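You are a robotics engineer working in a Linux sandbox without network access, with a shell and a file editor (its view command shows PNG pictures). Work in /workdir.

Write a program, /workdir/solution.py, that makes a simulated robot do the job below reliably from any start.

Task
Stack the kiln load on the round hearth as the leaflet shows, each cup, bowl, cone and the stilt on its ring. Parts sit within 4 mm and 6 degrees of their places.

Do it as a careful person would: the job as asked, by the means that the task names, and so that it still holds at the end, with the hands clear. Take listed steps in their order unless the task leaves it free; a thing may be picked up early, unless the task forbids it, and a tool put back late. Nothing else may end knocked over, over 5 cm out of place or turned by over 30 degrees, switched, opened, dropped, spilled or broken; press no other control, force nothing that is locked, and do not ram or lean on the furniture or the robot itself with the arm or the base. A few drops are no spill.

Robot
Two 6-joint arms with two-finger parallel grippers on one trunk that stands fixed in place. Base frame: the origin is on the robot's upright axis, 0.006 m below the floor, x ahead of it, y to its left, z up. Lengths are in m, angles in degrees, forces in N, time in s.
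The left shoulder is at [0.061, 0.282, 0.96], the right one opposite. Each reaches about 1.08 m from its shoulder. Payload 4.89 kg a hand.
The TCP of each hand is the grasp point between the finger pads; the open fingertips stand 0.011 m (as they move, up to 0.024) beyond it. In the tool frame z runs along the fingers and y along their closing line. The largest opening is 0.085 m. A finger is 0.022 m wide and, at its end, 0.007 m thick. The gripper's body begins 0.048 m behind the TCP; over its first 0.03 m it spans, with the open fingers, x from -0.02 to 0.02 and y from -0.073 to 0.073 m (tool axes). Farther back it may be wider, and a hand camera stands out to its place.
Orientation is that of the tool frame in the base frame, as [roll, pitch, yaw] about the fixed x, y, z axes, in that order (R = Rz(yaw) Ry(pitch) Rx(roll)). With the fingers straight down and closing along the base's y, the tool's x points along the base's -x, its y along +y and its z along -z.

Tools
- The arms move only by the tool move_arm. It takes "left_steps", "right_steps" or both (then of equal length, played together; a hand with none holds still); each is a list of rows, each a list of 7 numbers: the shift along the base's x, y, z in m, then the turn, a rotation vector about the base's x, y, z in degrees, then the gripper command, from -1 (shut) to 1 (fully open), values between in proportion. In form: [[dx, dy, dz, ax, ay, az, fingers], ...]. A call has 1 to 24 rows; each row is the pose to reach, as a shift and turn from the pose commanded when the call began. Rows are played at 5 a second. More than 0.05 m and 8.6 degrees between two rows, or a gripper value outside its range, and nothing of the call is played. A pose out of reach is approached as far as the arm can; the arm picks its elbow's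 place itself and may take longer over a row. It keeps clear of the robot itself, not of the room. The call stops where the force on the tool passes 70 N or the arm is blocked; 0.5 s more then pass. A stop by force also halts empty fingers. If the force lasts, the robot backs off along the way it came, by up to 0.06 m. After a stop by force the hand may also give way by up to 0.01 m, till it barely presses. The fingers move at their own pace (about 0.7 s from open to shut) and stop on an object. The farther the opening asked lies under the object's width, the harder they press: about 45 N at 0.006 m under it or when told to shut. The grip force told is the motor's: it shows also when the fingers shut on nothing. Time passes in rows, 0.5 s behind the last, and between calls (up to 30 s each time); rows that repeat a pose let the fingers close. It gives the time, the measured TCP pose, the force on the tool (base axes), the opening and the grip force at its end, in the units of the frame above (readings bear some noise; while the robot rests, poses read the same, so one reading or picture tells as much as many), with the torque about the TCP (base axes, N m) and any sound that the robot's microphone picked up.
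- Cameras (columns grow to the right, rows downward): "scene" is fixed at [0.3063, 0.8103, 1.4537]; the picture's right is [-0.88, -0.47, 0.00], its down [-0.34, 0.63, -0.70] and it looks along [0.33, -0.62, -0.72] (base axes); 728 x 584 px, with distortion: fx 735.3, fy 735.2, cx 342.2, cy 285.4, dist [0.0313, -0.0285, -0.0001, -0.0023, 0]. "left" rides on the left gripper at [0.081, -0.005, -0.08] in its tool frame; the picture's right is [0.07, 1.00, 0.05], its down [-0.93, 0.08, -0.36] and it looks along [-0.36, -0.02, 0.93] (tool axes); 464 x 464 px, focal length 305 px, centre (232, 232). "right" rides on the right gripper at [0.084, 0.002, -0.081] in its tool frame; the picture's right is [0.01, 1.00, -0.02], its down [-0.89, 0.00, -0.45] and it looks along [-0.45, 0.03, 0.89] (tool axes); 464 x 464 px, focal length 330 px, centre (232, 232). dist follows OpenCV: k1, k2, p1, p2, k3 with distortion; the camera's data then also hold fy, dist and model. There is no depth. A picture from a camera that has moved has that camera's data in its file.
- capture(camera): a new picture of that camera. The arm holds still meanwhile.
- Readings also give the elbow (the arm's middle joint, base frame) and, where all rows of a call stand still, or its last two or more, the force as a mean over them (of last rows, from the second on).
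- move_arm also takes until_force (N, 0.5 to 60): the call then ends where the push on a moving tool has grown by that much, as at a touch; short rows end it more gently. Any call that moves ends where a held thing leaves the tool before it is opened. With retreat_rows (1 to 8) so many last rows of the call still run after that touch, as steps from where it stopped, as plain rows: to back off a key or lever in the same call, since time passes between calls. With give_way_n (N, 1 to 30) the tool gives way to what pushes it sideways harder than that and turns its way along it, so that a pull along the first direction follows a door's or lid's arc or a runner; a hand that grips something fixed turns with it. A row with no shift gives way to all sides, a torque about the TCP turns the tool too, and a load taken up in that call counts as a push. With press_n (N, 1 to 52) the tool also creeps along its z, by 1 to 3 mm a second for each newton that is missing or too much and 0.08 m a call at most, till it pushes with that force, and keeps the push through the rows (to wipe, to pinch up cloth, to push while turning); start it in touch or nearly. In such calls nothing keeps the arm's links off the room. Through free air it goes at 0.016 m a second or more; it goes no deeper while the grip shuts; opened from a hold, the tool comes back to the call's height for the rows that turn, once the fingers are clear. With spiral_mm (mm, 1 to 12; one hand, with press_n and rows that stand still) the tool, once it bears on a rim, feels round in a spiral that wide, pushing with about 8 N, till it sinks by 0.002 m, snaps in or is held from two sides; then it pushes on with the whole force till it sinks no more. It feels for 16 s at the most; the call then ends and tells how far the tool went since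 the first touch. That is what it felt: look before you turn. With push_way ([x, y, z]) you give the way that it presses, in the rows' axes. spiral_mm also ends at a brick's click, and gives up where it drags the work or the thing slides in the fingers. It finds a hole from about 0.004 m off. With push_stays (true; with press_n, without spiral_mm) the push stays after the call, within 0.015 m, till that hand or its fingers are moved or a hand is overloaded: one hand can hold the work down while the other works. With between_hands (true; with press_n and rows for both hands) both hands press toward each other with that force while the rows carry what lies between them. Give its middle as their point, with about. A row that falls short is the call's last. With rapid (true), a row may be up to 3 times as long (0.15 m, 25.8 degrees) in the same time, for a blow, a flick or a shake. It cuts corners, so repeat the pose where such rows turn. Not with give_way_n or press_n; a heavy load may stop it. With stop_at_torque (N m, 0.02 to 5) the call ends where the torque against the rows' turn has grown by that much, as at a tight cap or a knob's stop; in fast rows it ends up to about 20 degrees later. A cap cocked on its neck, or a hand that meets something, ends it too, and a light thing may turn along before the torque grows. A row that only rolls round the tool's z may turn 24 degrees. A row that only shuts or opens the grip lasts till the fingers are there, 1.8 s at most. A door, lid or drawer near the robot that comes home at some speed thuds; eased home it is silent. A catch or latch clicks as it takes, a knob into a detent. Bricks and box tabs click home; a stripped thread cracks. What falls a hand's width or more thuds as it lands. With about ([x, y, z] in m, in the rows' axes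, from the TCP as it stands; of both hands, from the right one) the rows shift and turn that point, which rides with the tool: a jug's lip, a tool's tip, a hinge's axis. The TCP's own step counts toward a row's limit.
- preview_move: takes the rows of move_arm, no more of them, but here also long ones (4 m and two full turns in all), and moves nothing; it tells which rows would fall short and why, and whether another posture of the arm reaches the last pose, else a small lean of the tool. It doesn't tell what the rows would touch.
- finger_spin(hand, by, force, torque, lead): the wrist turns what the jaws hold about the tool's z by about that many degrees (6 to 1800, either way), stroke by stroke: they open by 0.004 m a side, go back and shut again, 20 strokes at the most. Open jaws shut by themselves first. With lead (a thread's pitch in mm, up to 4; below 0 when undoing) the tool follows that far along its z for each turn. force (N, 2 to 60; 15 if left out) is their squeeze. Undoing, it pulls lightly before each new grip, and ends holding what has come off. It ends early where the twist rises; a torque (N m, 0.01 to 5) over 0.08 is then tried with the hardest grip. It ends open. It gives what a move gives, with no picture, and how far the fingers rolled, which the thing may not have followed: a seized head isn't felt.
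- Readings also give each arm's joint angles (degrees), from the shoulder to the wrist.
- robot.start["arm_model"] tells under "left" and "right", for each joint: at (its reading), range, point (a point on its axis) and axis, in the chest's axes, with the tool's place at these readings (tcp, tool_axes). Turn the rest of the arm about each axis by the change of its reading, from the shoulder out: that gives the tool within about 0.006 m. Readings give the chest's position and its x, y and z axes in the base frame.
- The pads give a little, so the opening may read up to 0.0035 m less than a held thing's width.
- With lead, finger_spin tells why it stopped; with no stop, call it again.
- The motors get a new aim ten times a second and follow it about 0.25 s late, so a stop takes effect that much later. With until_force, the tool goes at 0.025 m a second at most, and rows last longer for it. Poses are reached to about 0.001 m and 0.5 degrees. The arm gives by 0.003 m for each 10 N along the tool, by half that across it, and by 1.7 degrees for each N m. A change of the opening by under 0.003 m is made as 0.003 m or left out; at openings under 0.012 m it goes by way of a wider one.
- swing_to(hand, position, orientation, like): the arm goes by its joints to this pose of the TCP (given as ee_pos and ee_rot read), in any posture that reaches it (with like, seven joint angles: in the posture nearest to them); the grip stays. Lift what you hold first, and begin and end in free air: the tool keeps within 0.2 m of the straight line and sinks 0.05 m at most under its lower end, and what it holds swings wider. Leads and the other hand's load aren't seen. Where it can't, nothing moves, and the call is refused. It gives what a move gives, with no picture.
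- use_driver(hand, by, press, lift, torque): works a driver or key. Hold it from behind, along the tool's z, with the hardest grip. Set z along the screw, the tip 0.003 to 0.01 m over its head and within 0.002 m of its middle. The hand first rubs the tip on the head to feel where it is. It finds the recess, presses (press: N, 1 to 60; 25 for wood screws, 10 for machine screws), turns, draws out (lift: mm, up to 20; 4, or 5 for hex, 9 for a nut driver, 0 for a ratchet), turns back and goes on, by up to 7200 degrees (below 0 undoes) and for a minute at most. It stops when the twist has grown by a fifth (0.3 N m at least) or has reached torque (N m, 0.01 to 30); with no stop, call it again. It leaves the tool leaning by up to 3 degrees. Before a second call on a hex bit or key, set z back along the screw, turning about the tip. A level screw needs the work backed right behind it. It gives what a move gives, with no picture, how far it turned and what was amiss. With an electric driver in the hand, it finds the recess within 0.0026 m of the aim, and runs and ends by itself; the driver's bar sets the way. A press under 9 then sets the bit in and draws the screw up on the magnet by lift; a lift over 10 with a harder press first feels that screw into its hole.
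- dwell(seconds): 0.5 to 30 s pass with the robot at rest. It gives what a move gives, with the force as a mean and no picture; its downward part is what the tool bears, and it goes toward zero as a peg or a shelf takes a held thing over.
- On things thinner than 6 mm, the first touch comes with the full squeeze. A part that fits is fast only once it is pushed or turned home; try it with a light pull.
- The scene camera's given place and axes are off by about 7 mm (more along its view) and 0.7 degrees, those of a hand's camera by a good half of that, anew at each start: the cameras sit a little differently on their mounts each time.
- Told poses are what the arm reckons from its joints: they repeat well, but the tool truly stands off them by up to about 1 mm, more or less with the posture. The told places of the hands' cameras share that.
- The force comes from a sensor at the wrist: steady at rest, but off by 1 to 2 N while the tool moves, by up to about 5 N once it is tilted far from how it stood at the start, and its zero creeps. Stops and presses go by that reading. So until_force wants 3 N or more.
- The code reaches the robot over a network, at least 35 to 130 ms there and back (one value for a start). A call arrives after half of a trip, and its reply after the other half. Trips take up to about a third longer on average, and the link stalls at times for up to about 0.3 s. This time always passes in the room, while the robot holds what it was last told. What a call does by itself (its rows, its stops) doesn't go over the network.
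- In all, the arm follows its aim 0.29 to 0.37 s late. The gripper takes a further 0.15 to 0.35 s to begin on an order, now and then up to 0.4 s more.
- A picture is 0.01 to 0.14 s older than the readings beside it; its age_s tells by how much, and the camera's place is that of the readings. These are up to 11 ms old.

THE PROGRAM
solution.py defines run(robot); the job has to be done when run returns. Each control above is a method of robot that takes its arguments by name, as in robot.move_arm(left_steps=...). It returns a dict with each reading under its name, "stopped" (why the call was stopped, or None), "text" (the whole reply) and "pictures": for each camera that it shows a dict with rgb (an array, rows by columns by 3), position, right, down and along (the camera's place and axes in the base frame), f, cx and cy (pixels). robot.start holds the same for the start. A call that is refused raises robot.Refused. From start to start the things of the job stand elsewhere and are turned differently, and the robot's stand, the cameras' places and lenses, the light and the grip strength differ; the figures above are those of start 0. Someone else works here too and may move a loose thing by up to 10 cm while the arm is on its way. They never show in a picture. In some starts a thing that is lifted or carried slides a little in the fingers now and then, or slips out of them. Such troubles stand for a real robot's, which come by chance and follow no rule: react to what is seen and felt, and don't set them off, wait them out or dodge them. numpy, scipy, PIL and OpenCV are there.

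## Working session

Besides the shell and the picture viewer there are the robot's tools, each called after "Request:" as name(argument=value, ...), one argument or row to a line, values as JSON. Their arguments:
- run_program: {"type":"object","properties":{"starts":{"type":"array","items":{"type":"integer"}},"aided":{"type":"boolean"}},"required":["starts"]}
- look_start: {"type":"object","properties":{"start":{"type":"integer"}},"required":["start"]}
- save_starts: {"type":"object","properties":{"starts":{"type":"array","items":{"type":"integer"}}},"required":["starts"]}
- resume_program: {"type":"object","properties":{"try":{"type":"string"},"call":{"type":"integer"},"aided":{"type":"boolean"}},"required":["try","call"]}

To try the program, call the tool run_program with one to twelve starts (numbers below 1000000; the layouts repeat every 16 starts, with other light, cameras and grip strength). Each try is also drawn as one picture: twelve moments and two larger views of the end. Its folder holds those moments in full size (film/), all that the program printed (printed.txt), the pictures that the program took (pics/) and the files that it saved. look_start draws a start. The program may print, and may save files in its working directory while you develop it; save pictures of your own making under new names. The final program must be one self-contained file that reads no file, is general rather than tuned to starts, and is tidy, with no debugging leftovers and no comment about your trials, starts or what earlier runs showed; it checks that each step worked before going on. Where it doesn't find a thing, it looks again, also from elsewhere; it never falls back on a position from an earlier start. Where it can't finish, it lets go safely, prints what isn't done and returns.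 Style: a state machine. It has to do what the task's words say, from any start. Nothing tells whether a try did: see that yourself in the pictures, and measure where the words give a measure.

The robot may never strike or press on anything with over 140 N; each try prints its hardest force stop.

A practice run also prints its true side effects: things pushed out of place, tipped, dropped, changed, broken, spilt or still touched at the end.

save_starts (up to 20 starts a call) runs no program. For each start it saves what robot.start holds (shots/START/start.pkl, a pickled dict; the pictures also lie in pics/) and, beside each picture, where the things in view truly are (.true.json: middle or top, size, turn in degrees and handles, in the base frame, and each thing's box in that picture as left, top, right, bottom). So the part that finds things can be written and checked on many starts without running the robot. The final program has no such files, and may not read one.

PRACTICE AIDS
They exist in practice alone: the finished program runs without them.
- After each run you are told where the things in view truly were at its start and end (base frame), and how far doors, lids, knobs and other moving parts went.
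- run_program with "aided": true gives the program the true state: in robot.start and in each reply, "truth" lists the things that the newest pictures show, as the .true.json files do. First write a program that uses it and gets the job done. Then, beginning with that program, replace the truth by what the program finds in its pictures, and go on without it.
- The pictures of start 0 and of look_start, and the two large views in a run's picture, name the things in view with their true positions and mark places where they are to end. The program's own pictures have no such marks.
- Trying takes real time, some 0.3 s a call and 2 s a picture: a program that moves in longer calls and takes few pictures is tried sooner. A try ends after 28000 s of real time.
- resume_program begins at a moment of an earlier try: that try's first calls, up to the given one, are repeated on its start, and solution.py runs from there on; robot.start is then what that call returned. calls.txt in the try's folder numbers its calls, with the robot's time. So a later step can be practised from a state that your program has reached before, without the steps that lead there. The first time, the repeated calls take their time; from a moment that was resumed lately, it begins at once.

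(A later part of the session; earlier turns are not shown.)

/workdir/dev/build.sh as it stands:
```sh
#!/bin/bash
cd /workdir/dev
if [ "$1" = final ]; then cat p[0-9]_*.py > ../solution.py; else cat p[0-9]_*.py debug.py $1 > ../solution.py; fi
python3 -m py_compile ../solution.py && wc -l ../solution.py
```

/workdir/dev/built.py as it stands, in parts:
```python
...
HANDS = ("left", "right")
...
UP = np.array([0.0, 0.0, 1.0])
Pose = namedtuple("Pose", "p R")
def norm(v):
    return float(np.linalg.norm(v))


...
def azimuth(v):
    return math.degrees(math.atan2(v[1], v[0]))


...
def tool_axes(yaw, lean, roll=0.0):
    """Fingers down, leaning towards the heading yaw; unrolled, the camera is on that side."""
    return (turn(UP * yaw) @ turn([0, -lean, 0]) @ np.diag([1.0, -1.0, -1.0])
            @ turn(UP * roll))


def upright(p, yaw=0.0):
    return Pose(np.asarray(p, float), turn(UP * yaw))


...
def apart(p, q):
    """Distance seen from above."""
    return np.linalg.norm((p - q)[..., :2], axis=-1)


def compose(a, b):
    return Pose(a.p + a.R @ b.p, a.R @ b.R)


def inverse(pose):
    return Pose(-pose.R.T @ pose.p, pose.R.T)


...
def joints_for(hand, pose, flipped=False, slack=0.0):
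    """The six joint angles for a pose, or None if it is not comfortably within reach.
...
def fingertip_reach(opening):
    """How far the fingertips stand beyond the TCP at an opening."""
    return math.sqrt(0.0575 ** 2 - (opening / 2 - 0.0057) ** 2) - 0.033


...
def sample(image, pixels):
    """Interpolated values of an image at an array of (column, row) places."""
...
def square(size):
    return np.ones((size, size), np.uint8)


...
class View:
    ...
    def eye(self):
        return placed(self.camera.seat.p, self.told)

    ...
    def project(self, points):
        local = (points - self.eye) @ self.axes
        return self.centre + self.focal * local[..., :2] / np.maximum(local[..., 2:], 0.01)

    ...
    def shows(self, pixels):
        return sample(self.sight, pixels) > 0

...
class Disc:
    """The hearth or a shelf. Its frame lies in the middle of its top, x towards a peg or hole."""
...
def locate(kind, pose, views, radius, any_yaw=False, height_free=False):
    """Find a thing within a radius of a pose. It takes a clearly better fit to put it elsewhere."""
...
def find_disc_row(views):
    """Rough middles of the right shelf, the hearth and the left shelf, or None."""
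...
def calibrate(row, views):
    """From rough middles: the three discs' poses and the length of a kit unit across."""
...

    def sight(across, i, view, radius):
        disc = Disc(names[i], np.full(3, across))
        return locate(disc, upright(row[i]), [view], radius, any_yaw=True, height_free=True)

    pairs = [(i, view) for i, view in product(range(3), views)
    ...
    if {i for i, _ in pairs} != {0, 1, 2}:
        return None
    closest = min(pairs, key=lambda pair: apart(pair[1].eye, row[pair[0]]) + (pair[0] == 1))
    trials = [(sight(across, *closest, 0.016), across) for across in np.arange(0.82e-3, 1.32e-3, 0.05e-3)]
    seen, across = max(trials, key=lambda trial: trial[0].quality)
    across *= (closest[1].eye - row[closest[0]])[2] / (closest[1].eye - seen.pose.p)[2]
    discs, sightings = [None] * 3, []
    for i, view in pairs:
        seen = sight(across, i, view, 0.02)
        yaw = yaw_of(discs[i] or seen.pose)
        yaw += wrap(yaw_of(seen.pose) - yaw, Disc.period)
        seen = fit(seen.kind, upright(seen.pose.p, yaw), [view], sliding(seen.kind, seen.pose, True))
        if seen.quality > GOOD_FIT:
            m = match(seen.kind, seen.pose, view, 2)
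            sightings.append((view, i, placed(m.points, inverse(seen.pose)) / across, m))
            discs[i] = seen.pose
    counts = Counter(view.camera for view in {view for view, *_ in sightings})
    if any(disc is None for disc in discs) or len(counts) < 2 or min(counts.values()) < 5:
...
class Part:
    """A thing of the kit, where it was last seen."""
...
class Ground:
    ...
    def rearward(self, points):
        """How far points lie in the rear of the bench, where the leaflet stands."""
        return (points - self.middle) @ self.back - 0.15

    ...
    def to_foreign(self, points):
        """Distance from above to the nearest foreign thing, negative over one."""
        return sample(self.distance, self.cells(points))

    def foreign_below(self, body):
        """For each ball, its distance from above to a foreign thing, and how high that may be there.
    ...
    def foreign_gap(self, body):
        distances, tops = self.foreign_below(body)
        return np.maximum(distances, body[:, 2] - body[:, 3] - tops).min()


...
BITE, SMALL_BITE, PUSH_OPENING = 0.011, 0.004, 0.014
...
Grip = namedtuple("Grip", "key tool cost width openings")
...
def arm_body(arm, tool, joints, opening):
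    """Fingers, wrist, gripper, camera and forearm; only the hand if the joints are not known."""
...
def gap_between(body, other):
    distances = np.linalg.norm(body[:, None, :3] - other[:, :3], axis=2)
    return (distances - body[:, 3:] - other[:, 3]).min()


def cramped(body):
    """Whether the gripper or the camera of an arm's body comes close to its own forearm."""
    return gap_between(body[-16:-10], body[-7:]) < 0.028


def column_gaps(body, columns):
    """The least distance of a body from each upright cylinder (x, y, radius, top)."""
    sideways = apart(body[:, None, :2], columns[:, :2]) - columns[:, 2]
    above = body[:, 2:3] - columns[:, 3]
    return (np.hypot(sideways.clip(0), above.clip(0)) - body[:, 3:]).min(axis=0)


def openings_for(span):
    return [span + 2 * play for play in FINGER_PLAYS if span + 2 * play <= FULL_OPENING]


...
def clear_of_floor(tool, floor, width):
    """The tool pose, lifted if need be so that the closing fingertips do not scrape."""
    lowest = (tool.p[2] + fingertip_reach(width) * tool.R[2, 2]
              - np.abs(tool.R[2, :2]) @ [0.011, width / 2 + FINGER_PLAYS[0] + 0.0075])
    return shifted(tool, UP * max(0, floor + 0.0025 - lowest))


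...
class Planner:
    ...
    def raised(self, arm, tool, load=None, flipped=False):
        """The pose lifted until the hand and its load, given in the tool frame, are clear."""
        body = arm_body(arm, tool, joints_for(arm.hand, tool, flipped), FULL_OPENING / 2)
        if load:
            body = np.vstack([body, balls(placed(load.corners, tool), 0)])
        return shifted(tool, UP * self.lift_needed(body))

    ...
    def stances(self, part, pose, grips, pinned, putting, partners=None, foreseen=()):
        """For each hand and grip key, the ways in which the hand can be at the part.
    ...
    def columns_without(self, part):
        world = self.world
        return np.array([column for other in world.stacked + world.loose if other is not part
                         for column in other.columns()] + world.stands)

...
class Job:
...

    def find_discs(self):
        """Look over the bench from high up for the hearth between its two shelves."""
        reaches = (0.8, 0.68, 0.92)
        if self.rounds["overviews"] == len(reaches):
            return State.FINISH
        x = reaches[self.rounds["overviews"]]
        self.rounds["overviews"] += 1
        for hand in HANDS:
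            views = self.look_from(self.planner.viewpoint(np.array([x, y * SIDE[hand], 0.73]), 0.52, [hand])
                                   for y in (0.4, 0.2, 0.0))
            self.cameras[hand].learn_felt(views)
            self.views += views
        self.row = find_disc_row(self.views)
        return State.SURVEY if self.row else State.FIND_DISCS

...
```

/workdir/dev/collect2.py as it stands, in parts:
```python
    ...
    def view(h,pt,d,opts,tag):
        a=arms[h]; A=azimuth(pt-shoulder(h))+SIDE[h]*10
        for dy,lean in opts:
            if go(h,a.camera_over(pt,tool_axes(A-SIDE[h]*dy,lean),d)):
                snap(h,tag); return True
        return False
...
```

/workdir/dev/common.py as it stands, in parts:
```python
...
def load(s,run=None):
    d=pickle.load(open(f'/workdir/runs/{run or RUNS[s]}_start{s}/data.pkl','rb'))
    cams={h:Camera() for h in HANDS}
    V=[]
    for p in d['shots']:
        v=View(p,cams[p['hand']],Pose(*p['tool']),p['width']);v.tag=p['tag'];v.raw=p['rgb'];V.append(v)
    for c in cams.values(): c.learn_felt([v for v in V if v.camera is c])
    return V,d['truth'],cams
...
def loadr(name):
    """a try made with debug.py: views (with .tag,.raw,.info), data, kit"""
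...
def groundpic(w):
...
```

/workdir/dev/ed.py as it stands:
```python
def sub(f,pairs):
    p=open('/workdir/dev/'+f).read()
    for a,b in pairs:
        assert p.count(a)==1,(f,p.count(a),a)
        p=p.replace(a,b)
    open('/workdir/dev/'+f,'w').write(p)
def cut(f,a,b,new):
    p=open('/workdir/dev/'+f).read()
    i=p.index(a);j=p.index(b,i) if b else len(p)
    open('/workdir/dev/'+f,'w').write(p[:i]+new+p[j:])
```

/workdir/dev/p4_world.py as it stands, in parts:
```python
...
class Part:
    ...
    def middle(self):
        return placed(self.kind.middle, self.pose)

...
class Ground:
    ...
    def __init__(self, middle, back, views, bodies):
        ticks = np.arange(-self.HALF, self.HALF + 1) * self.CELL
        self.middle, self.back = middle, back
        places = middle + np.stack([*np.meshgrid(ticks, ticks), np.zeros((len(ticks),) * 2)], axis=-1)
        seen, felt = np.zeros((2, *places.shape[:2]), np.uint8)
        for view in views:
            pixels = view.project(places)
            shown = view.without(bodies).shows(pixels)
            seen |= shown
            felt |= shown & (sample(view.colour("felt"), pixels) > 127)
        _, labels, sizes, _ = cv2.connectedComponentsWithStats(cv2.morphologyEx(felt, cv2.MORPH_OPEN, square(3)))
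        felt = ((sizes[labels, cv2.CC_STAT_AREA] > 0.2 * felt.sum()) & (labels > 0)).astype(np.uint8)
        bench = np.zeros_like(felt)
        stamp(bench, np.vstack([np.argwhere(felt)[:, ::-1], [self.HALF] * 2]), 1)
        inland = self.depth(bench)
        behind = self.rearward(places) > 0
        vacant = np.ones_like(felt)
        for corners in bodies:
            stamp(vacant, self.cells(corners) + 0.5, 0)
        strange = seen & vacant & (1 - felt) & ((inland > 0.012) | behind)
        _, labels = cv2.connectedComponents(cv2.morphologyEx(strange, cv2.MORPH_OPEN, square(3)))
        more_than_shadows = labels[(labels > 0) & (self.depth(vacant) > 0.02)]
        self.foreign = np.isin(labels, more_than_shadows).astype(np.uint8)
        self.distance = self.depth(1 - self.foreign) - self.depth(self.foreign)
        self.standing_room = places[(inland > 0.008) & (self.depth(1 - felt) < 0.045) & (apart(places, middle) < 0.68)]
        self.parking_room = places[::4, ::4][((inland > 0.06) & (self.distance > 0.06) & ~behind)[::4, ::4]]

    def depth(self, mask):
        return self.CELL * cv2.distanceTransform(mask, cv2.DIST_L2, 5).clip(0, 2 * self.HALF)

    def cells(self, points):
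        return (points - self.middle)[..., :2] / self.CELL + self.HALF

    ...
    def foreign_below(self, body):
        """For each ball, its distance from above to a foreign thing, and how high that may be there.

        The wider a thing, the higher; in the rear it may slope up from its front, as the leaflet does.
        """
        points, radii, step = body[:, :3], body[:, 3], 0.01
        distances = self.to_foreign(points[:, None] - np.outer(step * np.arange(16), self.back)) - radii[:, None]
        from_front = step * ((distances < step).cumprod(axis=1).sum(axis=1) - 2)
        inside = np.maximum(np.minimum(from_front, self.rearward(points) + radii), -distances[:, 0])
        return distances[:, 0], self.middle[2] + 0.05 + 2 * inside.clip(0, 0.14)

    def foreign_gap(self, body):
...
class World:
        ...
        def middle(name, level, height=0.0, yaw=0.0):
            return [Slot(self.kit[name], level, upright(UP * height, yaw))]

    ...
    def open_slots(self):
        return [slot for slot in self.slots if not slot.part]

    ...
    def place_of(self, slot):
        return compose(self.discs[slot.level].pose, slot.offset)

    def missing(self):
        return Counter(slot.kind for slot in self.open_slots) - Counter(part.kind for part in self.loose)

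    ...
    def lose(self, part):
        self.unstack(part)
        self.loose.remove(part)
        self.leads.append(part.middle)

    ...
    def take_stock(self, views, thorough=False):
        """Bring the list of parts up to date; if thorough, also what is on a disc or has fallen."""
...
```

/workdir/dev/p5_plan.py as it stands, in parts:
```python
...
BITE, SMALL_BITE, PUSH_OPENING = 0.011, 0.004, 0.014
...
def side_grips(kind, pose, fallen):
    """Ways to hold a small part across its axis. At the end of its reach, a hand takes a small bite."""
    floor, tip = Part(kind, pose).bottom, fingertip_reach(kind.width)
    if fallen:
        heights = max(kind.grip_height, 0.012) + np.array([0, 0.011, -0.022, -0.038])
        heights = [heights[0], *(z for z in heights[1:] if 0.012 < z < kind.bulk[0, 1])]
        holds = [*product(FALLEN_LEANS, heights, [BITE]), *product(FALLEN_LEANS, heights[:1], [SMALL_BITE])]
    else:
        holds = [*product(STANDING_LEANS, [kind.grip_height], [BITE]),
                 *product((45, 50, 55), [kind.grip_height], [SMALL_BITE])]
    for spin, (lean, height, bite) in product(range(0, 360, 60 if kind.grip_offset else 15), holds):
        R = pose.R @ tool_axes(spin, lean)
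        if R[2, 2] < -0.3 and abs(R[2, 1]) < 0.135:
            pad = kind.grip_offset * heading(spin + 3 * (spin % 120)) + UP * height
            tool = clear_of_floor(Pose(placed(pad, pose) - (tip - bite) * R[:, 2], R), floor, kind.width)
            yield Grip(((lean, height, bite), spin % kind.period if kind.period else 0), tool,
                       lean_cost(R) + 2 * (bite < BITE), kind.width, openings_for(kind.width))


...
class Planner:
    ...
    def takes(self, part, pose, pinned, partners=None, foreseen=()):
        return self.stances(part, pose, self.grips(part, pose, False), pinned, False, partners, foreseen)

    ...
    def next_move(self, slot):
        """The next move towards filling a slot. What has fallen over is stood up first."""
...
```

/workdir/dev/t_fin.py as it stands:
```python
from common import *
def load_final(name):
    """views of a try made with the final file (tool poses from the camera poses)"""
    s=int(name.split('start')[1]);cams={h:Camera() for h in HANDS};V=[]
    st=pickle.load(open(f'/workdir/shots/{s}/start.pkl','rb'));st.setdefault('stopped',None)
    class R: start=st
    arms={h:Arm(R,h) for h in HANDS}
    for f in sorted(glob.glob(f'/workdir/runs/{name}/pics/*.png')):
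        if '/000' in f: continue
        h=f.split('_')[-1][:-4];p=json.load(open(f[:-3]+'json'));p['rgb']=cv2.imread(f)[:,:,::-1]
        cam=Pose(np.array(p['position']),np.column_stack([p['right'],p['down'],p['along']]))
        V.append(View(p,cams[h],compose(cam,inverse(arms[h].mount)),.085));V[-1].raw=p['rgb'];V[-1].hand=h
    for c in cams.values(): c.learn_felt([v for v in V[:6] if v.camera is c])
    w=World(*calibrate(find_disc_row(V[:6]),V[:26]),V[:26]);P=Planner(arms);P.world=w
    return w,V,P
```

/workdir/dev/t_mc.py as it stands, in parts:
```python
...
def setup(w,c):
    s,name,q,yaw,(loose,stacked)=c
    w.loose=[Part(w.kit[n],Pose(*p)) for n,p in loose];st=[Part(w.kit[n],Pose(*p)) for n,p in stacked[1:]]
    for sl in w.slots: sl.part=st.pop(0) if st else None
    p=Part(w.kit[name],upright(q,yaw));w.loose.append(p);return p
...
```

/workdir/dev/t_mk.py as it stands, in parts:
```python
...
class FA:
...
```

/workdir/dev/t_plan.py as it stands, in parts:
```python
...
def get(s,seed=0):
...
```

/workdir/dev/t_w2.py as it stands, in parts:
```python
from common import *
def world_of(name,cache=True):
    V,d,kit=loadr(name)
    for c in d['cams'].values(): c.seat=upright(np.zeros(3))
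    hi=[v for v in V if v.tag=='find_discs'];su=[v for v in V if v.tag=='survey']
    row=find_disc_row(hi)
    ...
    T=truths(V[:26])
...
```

```bash
cd /workdir/dev && cat > /tmp/t.py <<'EOF'
import sys; sys.path.insert(0,'/workdir/dev')
from t_mc import *
C=pickle.load(open('/tmp/bad0.pkl','rb'))
c=[c for c in C if c[0]==3][0];C.append((3,'cup',np.array([1.0363,.0527,c[2][2]]),0,c[4]))
for c in C:
    w,P=get(c[0]);p=setup(w,c);k=p.kind;tip=fingertip_reach(k.width)
    cols=P.columns_without(p)
    print(c[0],c[1],c[2],'gap %.3f for %.3f'%((apart(c[2][:2],cols[:,:2])-cols[:,2]).min()-k.radius,w.ground.to_foreign(c[2][None])[0]-k.radius),'reach %.3f'%min(norm(c[2]+UP*.025-[.061,.282*sd,.96]) for sd in (1,-1)))
    for height in (k.grip_height,k.bulk[0,1]-.006):
        G=[]
        for lean,spin in product((25,35,40,45,50,55,60,65,70),range(-100,100,5)):
            R=tool_axes(spin,lean);tool=clear_of_floor(Pose(c[2]+UP*height-(tip-SMALL_BITE)*R[:,2],R),w.bench,k.width)
            G.append(Grip((lean,spin),tool,0,k.width,openings_for(k.width)))
        T=P.stances(p,p.pose,G,set(),False)
        print('   h %.3f'%height,'reachable',sum(joints_for(h,g.tool) is not None for h in HANDS for g in G),len(T),[(h[0],*key) for h,key in T][:8])
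EOF
OMP_NUM_THREADS=1 python3 /tmp/t.py
```

```text
2 pot [ 1.0599 -0.0033  0.7212] gap 0.034 for 0.012 reach 1.059
   h 0.017 reachable 0 0 []
   h 0.019 reachable 0 0 []
2 pot [1.0658 0.0678 0.7212] gap 0.067 for 0.003 reach 1.049
   h 0.017 reachable 16 1 [('l', 45, -25)]
   h 0.019 reachable 18 1 [('l', 45, -25)]
2 pot [1.0718 0.052  0.7212] gap 0.073 for 0.000 reach 1.058
   h 0.017 reachable 3 0 []
   h 0.019 reachable 3 0 []
3 cup [1.0136 0.1945 0.6985] gap 0.122 for 0.003 reach 0.985
   h 0.041 reachable 181 0 []
   h 0.049 reachable 182 0 []
3 cup [1.0525 0.0778 0.6985] gap 0.042 for 0.106 reach 1.040
   h 0.041 reachable 53 0 []
   h 0.049 reachable 55 0 []
3 cup [1.0265 0.1861 0.6985] gap 0.119 for 0.016 reach 0.999
   h 0.041 reachable 160 0 []
   h 0.049 reachable 160 3 [('l', 25, -45), ('l', 35, 30), ('l', 40, 25)]
7 tall prop [0.6418 0.4926 0.7207] gap 0.112 for 0.002 reach 0.654
   h 0.047 reachable 321 2 [('l', 55, 85), ('l', 60, 85)]
   h 0.055 reachable 324 10 [('l', 40, 85), ('l', 45, 85), ('l', 50, 85), ('l', 50, 90), ('l', 55, 80), ('l', 55, 85), ('l', 60, 75), ('r', 60, 75)]
3 cup [1.0363 0.0527 0.6985] gap 0.013 for 0.135 reach 1.029
   h 0.041 reachable 65 0 []
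   h 0.049 reachable 66 0 []
```

```bash
cd /workdir/dev && cat > t_why4.py <<'EOF'
from t_mc import *
C=pickle.load(open('/tmp/bad0.pkl','rb'))
c=[c for c in C if c[0]==3][0];C.append((3,'cup',np.array([1.0363,.0527,c[2][2]]),0,c[4]))
for c in [c for c in C if c[0]==3]:
    w,P=get(c[0]);p=setup(w,c);k=p.kind;tip=fingertip_reach(k.width);cols=P.columns_without(p);arm=P.arms['left']
    print(c[2])
    for height in (k.grip_height,k.bulk[0,1]-.006):
        why=Counter();ex={}
        for lean,spin in product((25,35,40,45,50,55,60,65,70),range(-100,100,5)):
            R=tool_axes(spin,lean);tool=Pose(c[2]+UP*height-(tip-SMALL_BITE)*R[:,2],R);q=joints_for('left',tool)
            if q is None: continue
            b=arm_body(arm,tool,q,k.width+.006);load=Part(k,compose(inverse(tool),p.pose));ab=P.raised(arm,tool,load)
            r=('col ' if column_gaps(b,cols).min()<.003 else '')+('for ' if w.ground.foreign_gap(b)<.003 else '')+('cramp ' if cramped(b) else '')+('above' if joints_for('left',ab) is None else '')
            why[r]+=1;ex.setdefault(r,[]).append((lean,spin,round(ab.p[2]-tool.p[2],2),q.round().astype(int).tolist(),round(gap_between(b[-16:-10],b[-7:]),3)))
        print('  ',dict(why))
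        if c is C[-1]:
            for r in ex: print('      ',r,ex[r][::max(1,len(ex[r])//3)])
EOF
OMP_NUM_THREADS=1 python3 t_why4.py | sed 's/np.float64//g'
```

```text
[1.0136 0.1945 0.6985]
   {'for ': 158, 'for above': 2, 'col for ': 21}
   {'for above': 5, 'for ': 160, 'col for ': 17}
[1.0525 0.0778 0.6985]
   {'for ': 41, 'col for ': 12}
   {'for ': 45, 'col for ': 10}
[1.0265 0.1861 0.6985]
   {'for ': 134, 'for above': 2, 'col for ': 24}
   {'for above': 5, 'for ': 132, '': 3, 'col for ': 20}
[1.0363 0.0527 0.6985]
   {'col for ': 51, 'for ': 14}
       col for  [(35, -45, (0.11), [8, 89, 10, 129, 70, 149], (0.104)), (45, 5, (0.11), [17, 88, 21, 151, 105, -164], (0.072)), (60, -45, (0.18), [5, 88, 29, 171, 56, 157], (0.114))]
       for  [(35, 0, (0.11), [15, 90, 9, 133, 99, -167], (0.079)), (45, -50, (0.11), [6, 86, 22, 144, 61, 146], (0.111)), (50, -50, (0.12), [5, 86, 26, 152, 57, 148], (0.114)), (60, -60, (0.16), [2, 95, 12, 150, 43, 142], (0.122))]
   {'col for ': 42, 'for ': 24}
       col for  [(35, -45, (0.11), [8, 88, 11, 128, 70, 149], (0.104)), (50, -35, (0.12), [8, 82, 34, 163, 70, 162], (0.105)), (60, -30, (0.14), [9, 85, 37, 180, 72, 169], (0.103))]
       for  [(35, -25, (0.11), [11, 84, 21, 139, 82, 169], (0.094)), (45, -50, (0.11), [6, 85, 23, 144, 61, 146], (0.111)), (50, 5, (0.11), [17, 87, 24, 159, 107, -165], (0.071))]
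```

```bash
cd /workdir/dev && python3 - <<'EOF'
import json,glob,collections,numpy as np
D=collections.defaultdict(list)
for f in glob.glob('/workdir/shots/*/pics/*.true.json'):
    j=json.load(open(f))
    for t in (j if isinstance(j,list) else j.get('things',j.get('truth'))):
        if 'size' in t: D[t['name']].append(t['size'])
for n,v in D.items():
    if 'kiln' not in n and 'glazed' not in n and 'cone' not in n: print(n,len(v),np.min(v,0),np.max(v,0))
EOF
cat > /tmp/t.py <<'EOF'
import sys; sys.path.insert(0,'/workdir/dev')
from t_fin import *
w,V,P=load_final('018_start4163');pickle.dump((w,),open('/tmp/w4163.pkl','wb'))
k=w.kit['cup'];R=tool_axes(-50,45);tool=Pose(np.array([1.0363,.0527,w.bench])+UP*k.grip_height-(fingertip_reach(k.width)-SMALL_BITE)*R[:,2],R)
b=arm_body(P.arms['left'],tool,joints_for('left',tool),.047);d,t=w.ground.foreign_below(b)
print(np.column_stack([b,b[:,2]-b[:,3]-w.bench,d,t-w.bench,w.ground.rearward(b[:,:3])])[-18:])
sc=cv2.imread('/workdir/shots/4163/pics/000_scene.png')
cv2.imwrite('/tmp/o.png',np.hstack([sc,cv2.resize(groundpic(w),(584,584))]))
EOF
OMP_NUM_THREADS=1 python3 /tmp/t.py
```

```text
[[ 0.9142  0.1983  0.9292  0.055   0.1761 -0.0455  0.141  -0.158 ]
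 [ 0.9346  0.1739  0.8974  0.045   0.1543 -0.0149  0.0798 -0.1349]
 [ 0.9505  0.1549  0.8726  0.045   0.1295  0.0078  0.05   -0.117 ]
 [ 0.9664  0.136   0.8479  0.042   0.1078  0.035   0.05   -0.0991]
 [ 0.9823  0.117   0.8231  0.04    0.085   0.0586  0.05   -0.0812]
 [ 0.9505  0.1549  0.8019  0.025   0.0788  0.0278  0.05   -0.117 ]
 [ 1.0005  0.0953  0.8726  0.025   0.1495  0.0921  0.05   -0.0607]
 [ 1.0217  0.0612  0.885   0.03    0.1569  0.1197  0.05   -0.0358]
 [ 0.8513  0.3358  0.8651  0.058   0.109  -0.0731  0.1962 -0.2357]
 [ 0.8442  0.2691  0.8651  0.058   0.109  -0.0449  0.1398 -0.2353]
 [ 0.8371  0.2025  0.8651  0.058   0.109  -0.0669  0.1839 -0.235 ]
 [ 0.4816  0.3751  0.9893  0.05    0.2413  0.2458  0.05   -0.6075]
 [ 0.5432  0.3686  0.9686  0.05    0.2205  0.1829  0.05   -0.5455]
 [ 0.6048  0.362   0.9479  0.05    0.1998  0.12    0.05   -0.4835]
 [ 0.6665  0.3554  0.9272  0.05    0.1791  0.0571  0.05   -0.4216]
 [ 0.7281  0.3489  0.9065  0.05    0.1584 -0.0059  0.0617 -0.3596]
 [ 0.7897  0.3423  0.8858  0.05    0.1377 -0.0696  0.1891 -0.2977]
 [ 0.8513  0.3358  0.8651  0.05    0.117  -0.0651  0.1802 -0.2357]]
```

View /tmp/o.png

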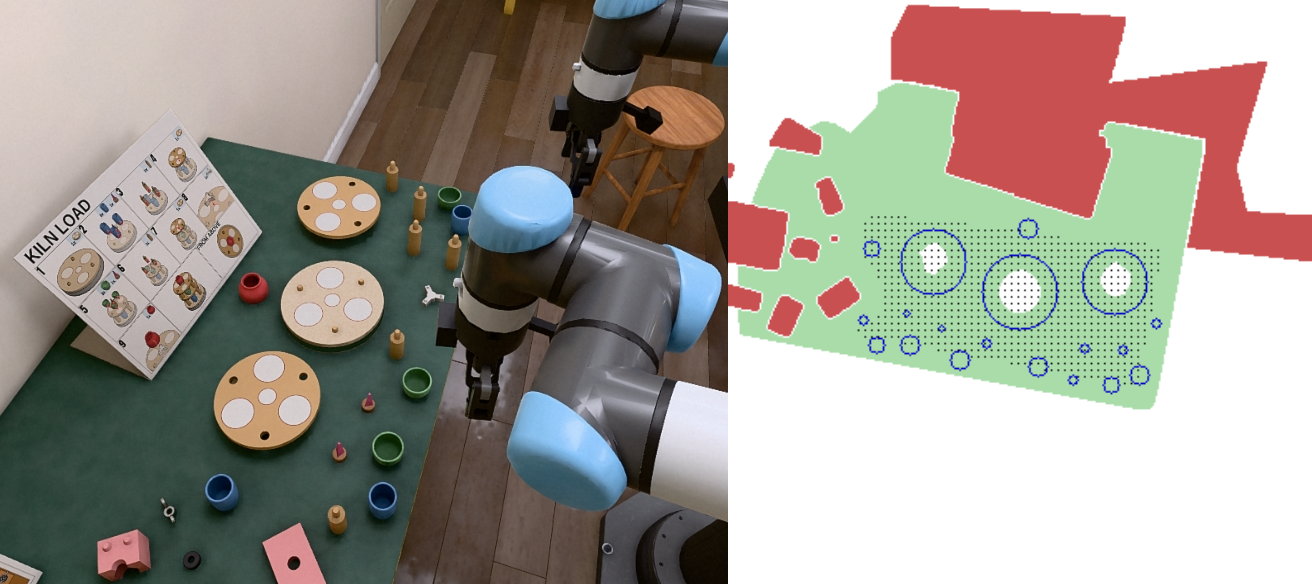

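```bash
cd /workdir/dev && cat > /tmp/e6.py <<'EOF'
import sys; sys.path.insert(0,'/workdir/dev')
from ed import *
sub('p4_world.py',[
('''        self.standing_room = places[''','''        wide_or_cut_off = (self.distance < -0.035) | (self.depth(seen & bench) < 0.02)
        bulky = np.isin(labels, labels[wide_or_cut_off & (self.foreign > 0)])
        self.to_bulky = self.depth(1 - bulky.astype(np.uint8))
        self.standing_room = places['''),
('''        The wider a thing, the higher; in the rear it may slope up from its front, as the leaflet does.
''','''        Only a bulky thing is high; in the rear it may slope up from its front, as the leaflet does.
'''),
('''        return distances[:, 0], self.middle[2] + 0.05 + 2 * inside.clip(0, 0.14)
''','''        highest = np.where(sample(self.to_bulky, self.cells(points)) < radii + 2 * step, 0.33, 0.09)
        return distances[:, 0], self.middle[2] + (0.05 + 2 * inside).clip(0.05, highest)
'''),
])
sub('p5_plan.py',[
('''    for spin, (lean, height, bite) in product(range(0, 360, 60 if kind.grip_offset else 15), holds):
        R = pose.R @ tool_axes(spin, lean)
''','''    for spin, (lean, height, bite) in product(range(0, 360, 60 if kind.grip_offset else 5), holds):
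        if spin % 15 and (fallen or bite == BITE):
            continue
        R = pose.R @ tool_axes(spin, lean)
'''),
('''    """Ways to hold a small part across its axis. At the end of its reach, a hand takes a small bite."""
''','''    """Ways to hold a small part across its axis.

    At the end of its reach a hand takes a small bite, and needs a finer choice of directions.
    """
'''),
])
EOF
python3 /tmp/e6.py; cat t_mk.py; export OMP_NUM_THREADS=1; python3 -c "import common"; cat > /tmp/t.py <<'EOF'
import sys; sys.path.insert(0,'/workdir/dev')
from t_fin import *
w,V,P=load_final('018_start4163');print(w.missing())
cup=max((p for p in w.loose if p.kind.name=='cup'),key=lambda p:p.middle[0])
for sl in w.slots[:3]:
    p=[p for p in w.loose if p.kind is sl.kind and p is not cup][0];w.loose.remove(p);p.pose=w.place_of(sl);sl.part=p
w.lose(cup);w.take_stock(V[-6:-4],True);cup=[p for p in w.loose if p.kind.name=='cup'][0];print(cup.pose.p,w.missing(),w.bench)
T=P.takes(cup,cup.pose,set());print({(k[1][0][0],k[1][0][2]):[(round(azimuth(s.tool.R[:,2])),round(float(s.cost),1)) for s in v] for k,v in T.items()})
t=time.time();m=P.next_move(w.open_slots[0]);print(m and (m.hand,m.cost,str(m.slot)),time.time()-t)
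EOF
python3 /tmp/t.py
```

```text
from t_w2 import *
class FA:
    def __init__(s,h,v):
        s.hand=h;s.mount=compose(inverse(v.tool),v.told)
def cached(s):
    w,arms=pickle.load(open(f'/workdir/dev/w{s}.pkl','rb'));P=Planner(arms);P.world=w;return w,P
if __name__=='__main__':
  import t_mk
  for s in sys.argv[1:]:
    w,V,d=world_of(f'010_start{s}')
    arms={h:t_mk.FA(h,[v for v in V if v.info['hand']==h][0]) for h in HANDS}
    G=[v for v in V if v.tag=='grasp'];C=[v for v in V if v.tag=='choose']
    for pair in list(zip(G[::2],G[1::2]))+list(zip(C,C[1:]))[5:7]:
        w.take_stock(list(pair),True)
    w.survey=[];pickle.dump((w,arms),open(f'w{s}.pkl','wb'))
    print(s,[(p.kind.name,round(tilt_of(p.pose))) for p in w.loose if is_fallen(p.pose)],flush=True)
    del w,V,G,C,d,pair
Counter()
[1.0363 0.0527 0.6981] Counter() 0.6980760815399704
{(45, 0.004): [(10, 5.7), (-50, 8.7)]}
('left', np.float64(7.777285033166596), 'cup over the hearth') 0.6865251064300537
```

```bash
cd /workdir/dev && cat > t_mkw2.py <<'EOF'
from t_mk import *
import t_mk
for s in eval(sys.argv[1]):
    w,V,d=world_of(f'017_start{s}' if s<4 else f'015_start{s+32}')
    arms={h:t_mk.FA(h,[v for v in V if v.info['hand']==h][0]) for h in HANDS}
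    pickle.dump((w,arms),open(f'W/{s}.pkl','wb'));g=w.ground
    ticks=np.arange(-g.HALF,g.HALF+1)*g.CELL;pl=g.middle+np.stack([*np.meshgrid(ticks,ticks),np.zeros((351,351))],-1)
    im=np.zeros((351,351,3));best=np.full((351,351),9.)
    for v in V[:26]:
        px=v.project(pl);dd=np.where(v.shows(px),apart(pl,v.eye)/(v.eye[2]-w.bench),9);im[dd<best]=sample(v.rgb,px)[dd<best];best=np.minimum(best,dd)
    im=np.ascontiguousarray(im[...,::-1].astype(np.uint8))
    for mask,c in ((g.to_bulky==0,(0,0,255)),((g.foreign>0)&(g.to_bulky>0),(0,255,255))):
        m=mask.astype(np.uint8);im[(cv2.dilate(m,square(3))-m)>0]=c
    cv2.imwrite(f'/tmp/g{s}.png',im.transpose(1,0,2)[::-1,::-1][60:300])
    del w,V,d
EOF
export OMP_NUM_THREADS=1; (python3 t_mkw2.py 'range(8)' & python3 t_mkw2.py 'range(8,16)'; wait); python3 -c "
import cv2,numpy as np
cv2.imwrite('/tmp/o.png',np.vstack([np.hstack([cv2.imread(f'/tmp/g{4*r+c}.png') for c in range(4)]) for r in range(4)]))"
```

```text
Traceback (most recent call last):
  File "/workdir/dev/t_mkw2.py", line 4, in <module>
    w,V,d=world_of(f'017_start{s}' if s<4 else f'015_start{s+32}')
          ~~~~~~~~^^^^^^^^^^^^^^^^^^^^^^^^^^^^^^^^^^^^^^^^^^^^^^^^
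  File "/workdir/dev/t_w2.py", line 7, in world_of
    return World(*calibrate(row,hi+su),hi+su),V,d
           ~~~~~^^^^^^^^^^^^^^^^^^^^^^^^^^^^^
TypeError: Value after * must be an iterable, not NoneType
[ WARN:0@0.034] global loadsave.cpp:275 findDecoder imread_('/tmp/g15.png'): can't open/read file: check file path/integrity
Traceback (most recent call last):
  File "<string>", line 3, in <module>
    cv2.imwrite('/tmp/o.png',np.vstack([np.hstack([cv2.imread(f'/tmp/g{4*r+c}.png') for c in range(4)]) for r in range(4)]))
                                        ~~~~~~~~~^^^^^^^^^^^^^^^^^^^^^^^^^^^^^^^^^^^^^^^^^^^^^^^^^^^^^^
ValueError: all the input arrays must have same number of dimensions, but the array at index 0 has 3 dimension(s) and the array at index 3 has 1 dimension(s)
```

View /tmp/o.png

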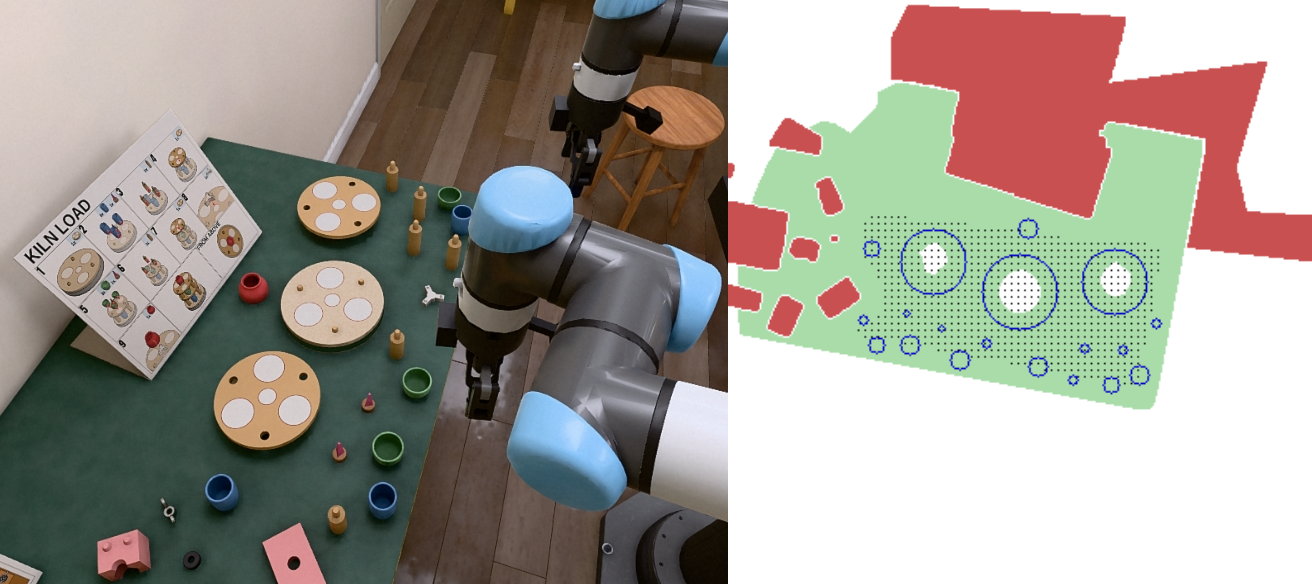

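```bash
cd /workdir/dev && grep -c -E '^ *[0-9.]+ (FIND_DISCS|SURVEY)' ../runs/01[4-7]_start*/log.txt | grep -v ':2$'; cat > /tmp/t.py <<'EOF'
import sys; sys.path.insert(0,'/workdir/dev')
from t_w2 import *
import built
V,d,kit=loadr('015_start47');print(d['world']['hearth'][0],d['world']['across'],np.array(d['world']['stands']))
for c in d['cams'].values(): c.seat=upright(np.zeros(3))
hi=[v for v in V if v.tag=='find_discs'];su=[v for v in V if v.tag=='survey'];print(len(hi),len(su))
row=find_disc_row(hi);print(np.array(row))
lo=built.locate
def spy(kind,pose,views,radius,**k):
    r=lo(kind,pose,views,radius,**k);print('%s v%d r%.3f q%.2f'%(kind.name[0],V.index(views[0]),kind.radius,r.quality),(1e3*(r.pose.p-pose.p)).round().astype(int),end='; ');return r
built.locate=spy
print(calibrate(row,hi+su) is None)
EOF
OMP_NUM_THREADS=1 python3 /tmp/t.py
```

```text
[ 0.8339 -0.146   0.795 ] 0.0011110505739328203 [[ 0.7957 -0.468   0.055   0.8025]
 [ 0.9165  0.0641  0.055   0.8029]]
6 20
[[ 0.7932 -0.4646  0.806 ]
 [ 0.8354 -0.1468  0.806 ]
 [ 0.9226  0.0622  0.806 ]]
s v23 r0.070 q0.09 [-8  2  1]; s v23 r0.074 q0.14 [15  3 -2]; s v23 r0.078 q0.13 [ -2 -10   2]; s v23 r0.082 q0.13 [13  7  2]; s v23 r0.087 q0.16 [-5 -5  4]; s v23 r0.091 q0.18 [-4  1  3]; s v23 r0.095 q1.00 [-3 -2 16]; s v23 r0.099 q1.00 [-3 -2  5]; s v23 r0.104 q1.00 [-4 -2 -5]; s v23 r0.108 q1.00 [ -4  -2 -16]; s v3 r0.102 q0.18 [7 1 3]; s v10 r0.102 q0.25 [ 7 -2 -4]; s v11 r0.102 q0.99 [ 12  -1 -14]; s v12 r0.102 q0.26 [ 3 -5 -6]; s v13 r0.102 q0.99 [  1  -5 -15]; s v14 r0.102 q1.00 [ 13  -7 -12]; s v15 r0.102 q0.22 [ 8  2 -2]; h v1 r0.113 q0.76 [  7 -16 -17]; h v2 r0.113 q0.93 [  7 -12 -29]; h v3 r0.113 q0.28 [-3  1 -8]; h v4 r0.113 q0.24 [-8 14  1]; h v6 r0.113 q0.17 [-4 16 -3]; h v7 r0.113 q0.19 [-9 14 -3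]; h v16 r0.113 q0.72 [  3  -1 -20]; s v1 r0.102 q0.99 [  9  -9 -11]; s v2 r0.102 q1.00 [  8   4 -12]; s v4 r0.102 q0.22 [-7 -6  4]; s v5 r0.102 q0.18 [-13  10   4]; s v21 r0.102 q1.00 [1 0 4]; s v22 r0.102 q1.00 [-1  2  0]; s v23 r0.102 q1.00 [-3 -2  0]; s v24 r0.102 q1.00 [-7 -1 -1]; s v25 r0.102 q1.00 [-5  7 -1]; True
```

```bash
cd /workdir/dev && cat > /tmp/e7.py <<'EOF'
import sys; sys.path.insert(0,'/workdir/dev')
from ed import *
sub('p3_shape.py',[
('''    def sight(across, i, view, radius):
        disc = Disc(names[i], np.full(3, across))
        return locate(disc, upright(row[i]), [view], radius, any_yaw=True, height_free=True)
''','''    def sight(across, i, view, radius, depth=1.0):
        disc, guess = Disc(names[i], np.full(3, across)), view.eye + depth * (row[i] - view.eye)
        return locate(disc, upright(guess), [view], radius, any_yaw=True, height_free=True)
'''),
('''        seen = sight(across, i, view, 0.02)
''','''        for depth in (1.0, 1.06, 0.94):
            seen = sight(across, i, view, 0.02, depth)
            if seen.quality > Disc.sure:
                break
'''),
])
EOF
python3 /tmp/e7.py; export OMP_NUM_THREADS=1; python3 -c "import common"; cat > /tmp/t.py <<'EOF'
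import sys; sys.path.insert(0,'/workdir/dev')
from t_w2 import *
import built
ad=built.adjust
def spy(d,a,s):
    print('first %.3f'%(a*1e3),sorted(Counter(v.camera for v in {v for v,*_ in s}).values()),end=' ');return ad(d,a,s)
built.adjust=spy
for name in sys.argv[1:]:
    V,d,kit=loadr(name);print(name,end=' ')
    for c in d['cams'].values(): c.seat=upright(np.zeros(3))
    t=time.time();c=calibrate(find_disc_row(V[:6]),V[:26])
    print('%.4f (%.4f)'%(c[1]*1e3,d['world']['across']*1e3),(1e3*(c[0][1].p-d['world']['hearth'][0])).round(1),'%.0fs'%(time.time()-t),flush=True);del V,d
EOF
(python3 /tmp/t.py 015_start{47,46,45,44,43,42} > /tmp/a.txt & python3 /tmp/t.py 015_start{36,37,38,39,40,41} > /tmp/b.txt; wait); cat /tmp/a.txt /tmp/b.txt; python3 t_mkw2.py '[15]'; python3 -c "
import cv2,numpy as np
cv2.imwrite('/tmp/g.png',np.vstack([np.hstack([cv2.imread(f'/tmp/g{4*r+c}.png') for c in range(4)]) for r in range(4)]))"
```

```text
015_start47 first 1.195 [8, 11] 1.1149 (1.1111) [-0.  -0.2 -0.2] 5s
015_start46 first 1.106 [9, 9] 1.0391 (1.0395) [ 0.1 -0.  -0.1] 5s
015_start45 first 1.159 [9, 9] 1.0758 (1.0757) [0.  0.  0.1] 5s
015_start44 first 1.202 [6, 9] 1.1507 (1.1507) [ 0.  0. -0.] 4s
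015_start43 first 1.247 [9, 10] 1.1891 (1.1891) [0. 0. 0.] 4s
015_start42 first 0.940 [9, 9] 0.9183 (0.9183) [-0. -0. -0.] 5s
015_start36 first 1.144 [9, 10] 1.0927 (1.0927) [ 0.  0. -0.] 5s
015_start37 first 1.104 [6, 9] 1.0761 (1.0761) [-0.  0.  0.] 4s
015_start38 first 1.044 [9, 11] 0.9982 (0.9981) [ 0.1 -0.   0.1] 5s
015_start39 first 1.001 [9, 10] 0.9731 (0.9731) [-0.  0.  0.] 5s
015_start40 first 1.057 [9, 10] 1.0186 (1.0184) [-0.  0. -0.] 5s
015_start41 first 1.018 [9, 10] 1.0235 (1.0235) [ 0. -0. -0.] 5s
```

View /tmp/g.png

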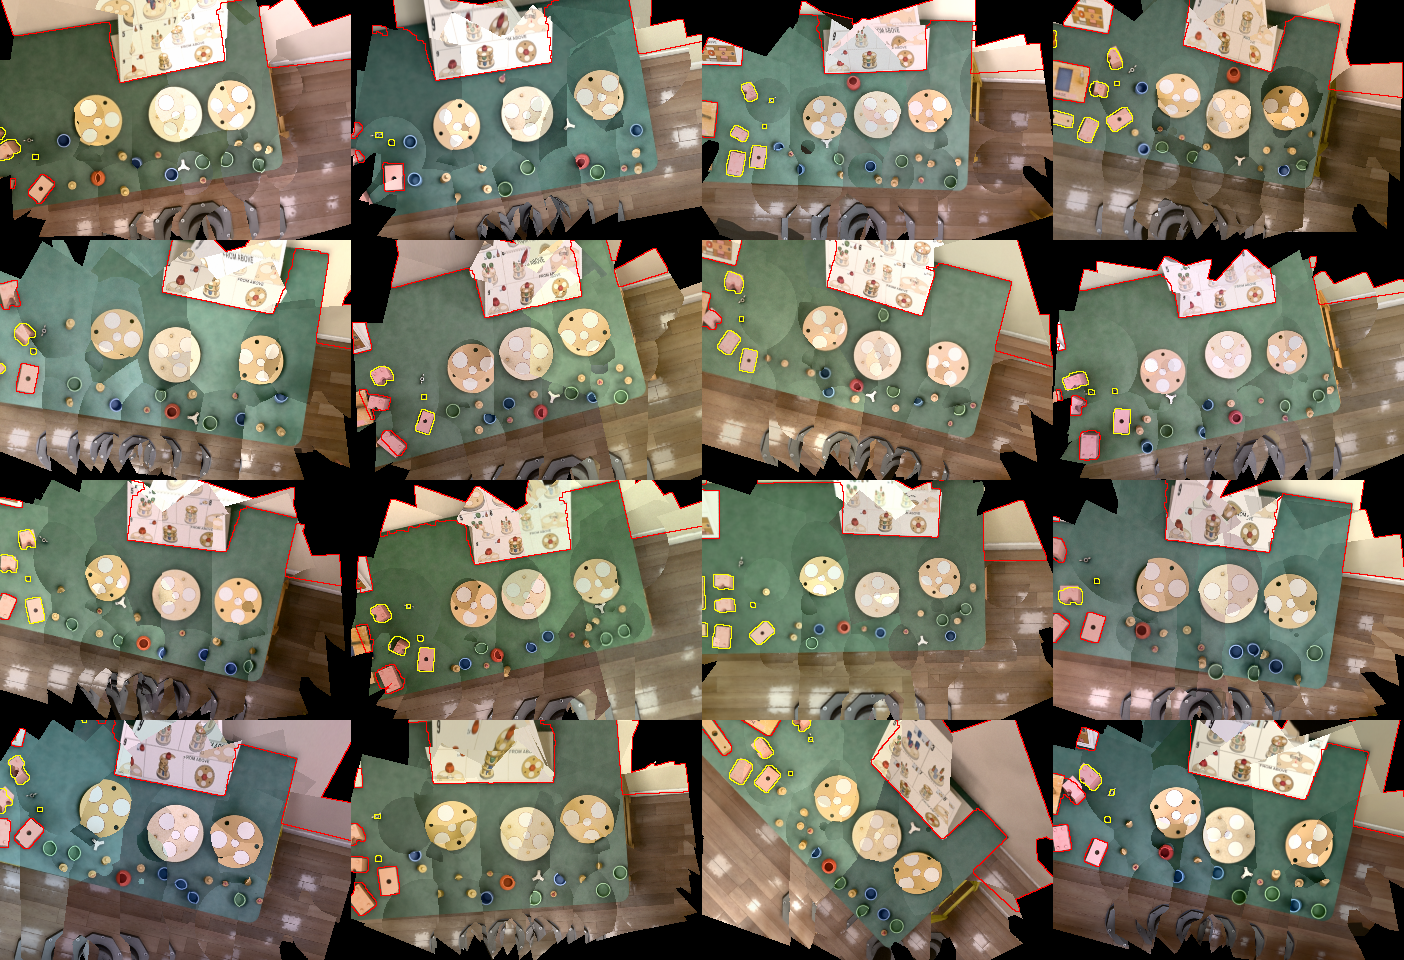

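```bash
cd /workdir/dev && sed -i 's/for depth in (1.0, 1.06, 0.94):/for depth in (1.0, 1.06, 0.94, 1.12):/' p3_shape.py && export OMP_NUM_THREADS=1 && python3 -c "import common" && (timeout 560 python3 t_route.py "[0]" > /tmp/a.txt 2>&1 & (python3 /tmp/t.py 015_start{44,37,47}; timeout 500 python3 t_mc.py '[1,2,3,7,13]' 2) > /tmp/b.txt 2>&1; wait); cat /tmp/a.txt /tmp/b.txt
```

```text
0 0 42s far -0.07 shel/4.3
0 1 38s far -0.00 cone/3.0
0 2 43s far -0.03 P-pot/3.6 P-pot/0.1 shel/3.7
0 3 49s far 0.00 P-pot/0.2
0 4 35s far -0.08 
0 5 26s far -0.06 
0 6 56s far -0.00 P-bowl/0.2 P-pot/0.5
0 7 36s far -0.09 shel/5.9 P-stil/0.2
0 8 41s far -0.08 
0 9 33s far -0.07 P-shor/0.0
0 10 43s far -0.08 P-pot/0.0
0 11 35s far -0.07 shel/3.1 P-stil/3.3
0 12 30s far -0.08 
0 13 41s far -0.07 
015_start44 first 1.202 [6, 9] 1.1507 (1.1507) [ 0.  0. -0.] 4s
015_start37 first 1.104 [6, 9] 1.0761 (1.0761) [-0.  0.  0.] 4s
015_start47 first 1.195 [8, 11] 1.1149 (1.1111) [-0.  -0.2 -0.2] 5s
1 224 {'cone': 1}
2 252 {'pot': 1}
3 238 {}
7 238 {'tall prop': 1}
13 224 {}
3 1176
```

```bash
cd /workdir/dev && sed -i 's/for depth in (1.0, 1.06, 0.94, 1.12):/for depth in (1.0, 1.06, 0.94):/' p3_shape.py && export OMP_NUM_THREADS=1 && python3 -c "import common" && cat > /tmp/t2.py <<'EOF'
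import sys; sys.path.insert(0,'/workdir/dev')
from t_mc import *
for c in pickle.load(open('/tmp/bad2.pkl','rb')):
    w,P=get(c[0]);p=setup(w,c);k=p.kind;cols=P.columns_without(p)
    print(c[0],c[1],c[2],'gap %.3f for %.3f'%((apart(c[2][:2],cols[:,:2])-cols[:,2]).min()-k.radius,w.ground.to_foreign(c[2][None])[0]-k.radius),'reach %.3f'%min(norm(c[2]+UP*.025-[.061,.282*sd,.96]) for sd in (1,-1)))
EOF
(python3 /tmp/t2.py & python3 t_route.py "[0]" 14 15; wait); ./build.sh final; md5sum ../solution.py; python3 -c "print([s%16 for s in (20003,21029,22006,23016,24010,25009,26002,27022,28011,29007,30000,31005)])"
```

```text
1 cone [0.9737 0.1368 0.7585] gap 0.008 for 0.076 reach 0.941
2 pot [ 1.0597 -0.0037  0.7212] gap 0.033 for 0.012 reach 1.059
7 tall prop [0.6934 0.5178 0.721 ] gap 0.111 for 0.000 reach 0.708
0 14 46s far 0.02 P-stil/0.6 shel/5.3
0 15 45s far -0.08 P-pot/0.0
2366 ../solution.py
3766bd97dbbc0df6cdd1dadf14a0d569  ../solution.py
[3, 5, 6, 8, 10, 1, 2, 14, 11, 15, 0, 13]
```

Request:
run_program(
  starts=[4163],
)

```text
start 4163: the program ran to its end; ended at 984 s after 410 calls; force stops 0; side effects: none; picture: runs/020_start4163/film.png
truly, at the start (base frame, m): witness cone middle [0.787, -0.041, 0.72], turned -131.0 degrees; raw-glazed cup middle [0.65, -0.449, 0.726], turned 68.0 degrees; tall kiln prop middle [0.735, -0.474, 0.742], turned -123.0 degrees; raw-glazed cup middle [0.977, 0.131, 0.726], turned 174.0 degrees; tall kiln prop middle [0.663, -0.355, 0.742], turned 79.0 degrees; raw-glazed cup middle [0.746, 0.116, 0.726], turned 106.0 degrees; tall kiln prop middle [0.739, -0.383, 0.742], turned -119.0 degrees; kiln shelf middle [0.945, -0.021, 0.736], turned -110.0 degrees; witness cone middle [0.821, 0.046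, 0.72], turned -103.0 degrees; raw-glazed bowl middle [0.711, -0.082, 0.715], turned 135.0 degrees; short kiln prop middle [0.751, -0.146, 0.735], turned 50.0 degrees; raw-glazed bowl middle [0.747, 0.035, 0.715], turned -9.0 degrees; short kiln prop middle [0.799, -0.556, 0.735], turned -31.0 degrees; raw-glazed bowl middle [0.677, -0.517, 0.715], turned -134.0 degrees; short kiln prop middle [0.807, 0.148, 0.735], turned 161.0 degrees; kiln shelf middle [0.897, -0.454, 0.736], turned -76.0 degrees
truly, at the end (base frame, m): raw-glazed cup middle [0.825, -0.212, 0.755], turned 137.0 degrees; tall kiln prop middle [0.86, -0.164, 0.771], turned 93.0 degrees; raw-glazed cup middle [0.912, -0.192, 0.755], turned 89.0 degrees; kiln shelf middle [0.876, -0.227, 0.801], turned -107.0 degrees; raw-glazed bowl middle [0.827, -0.213, 0.823], turned 119.0 degrees; short kiln prop middle [0.86, -0.165, 0.843], turned 48.0 degrees; short kiln prop middle [0.938, -0.246, 0.843], turned -3.0 degrees; raw-glazed bowl middle [0.912, -0.191, 0.823], turned -112.0 degrees; short kiln prop middle [0.828, -0.272, 0.843], turned -170.0 degrees; kiln shelf middle [0.875, -0.228, 0.866], turned -107.0 degrees; kiln stilt middle [0.872, -0.231, 0.878], turned 133.0 degrees; raw-glazed pot middle [0.876, -0.228, 0.907], turned -80.0 degrees
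The kiln load is stacked.
```

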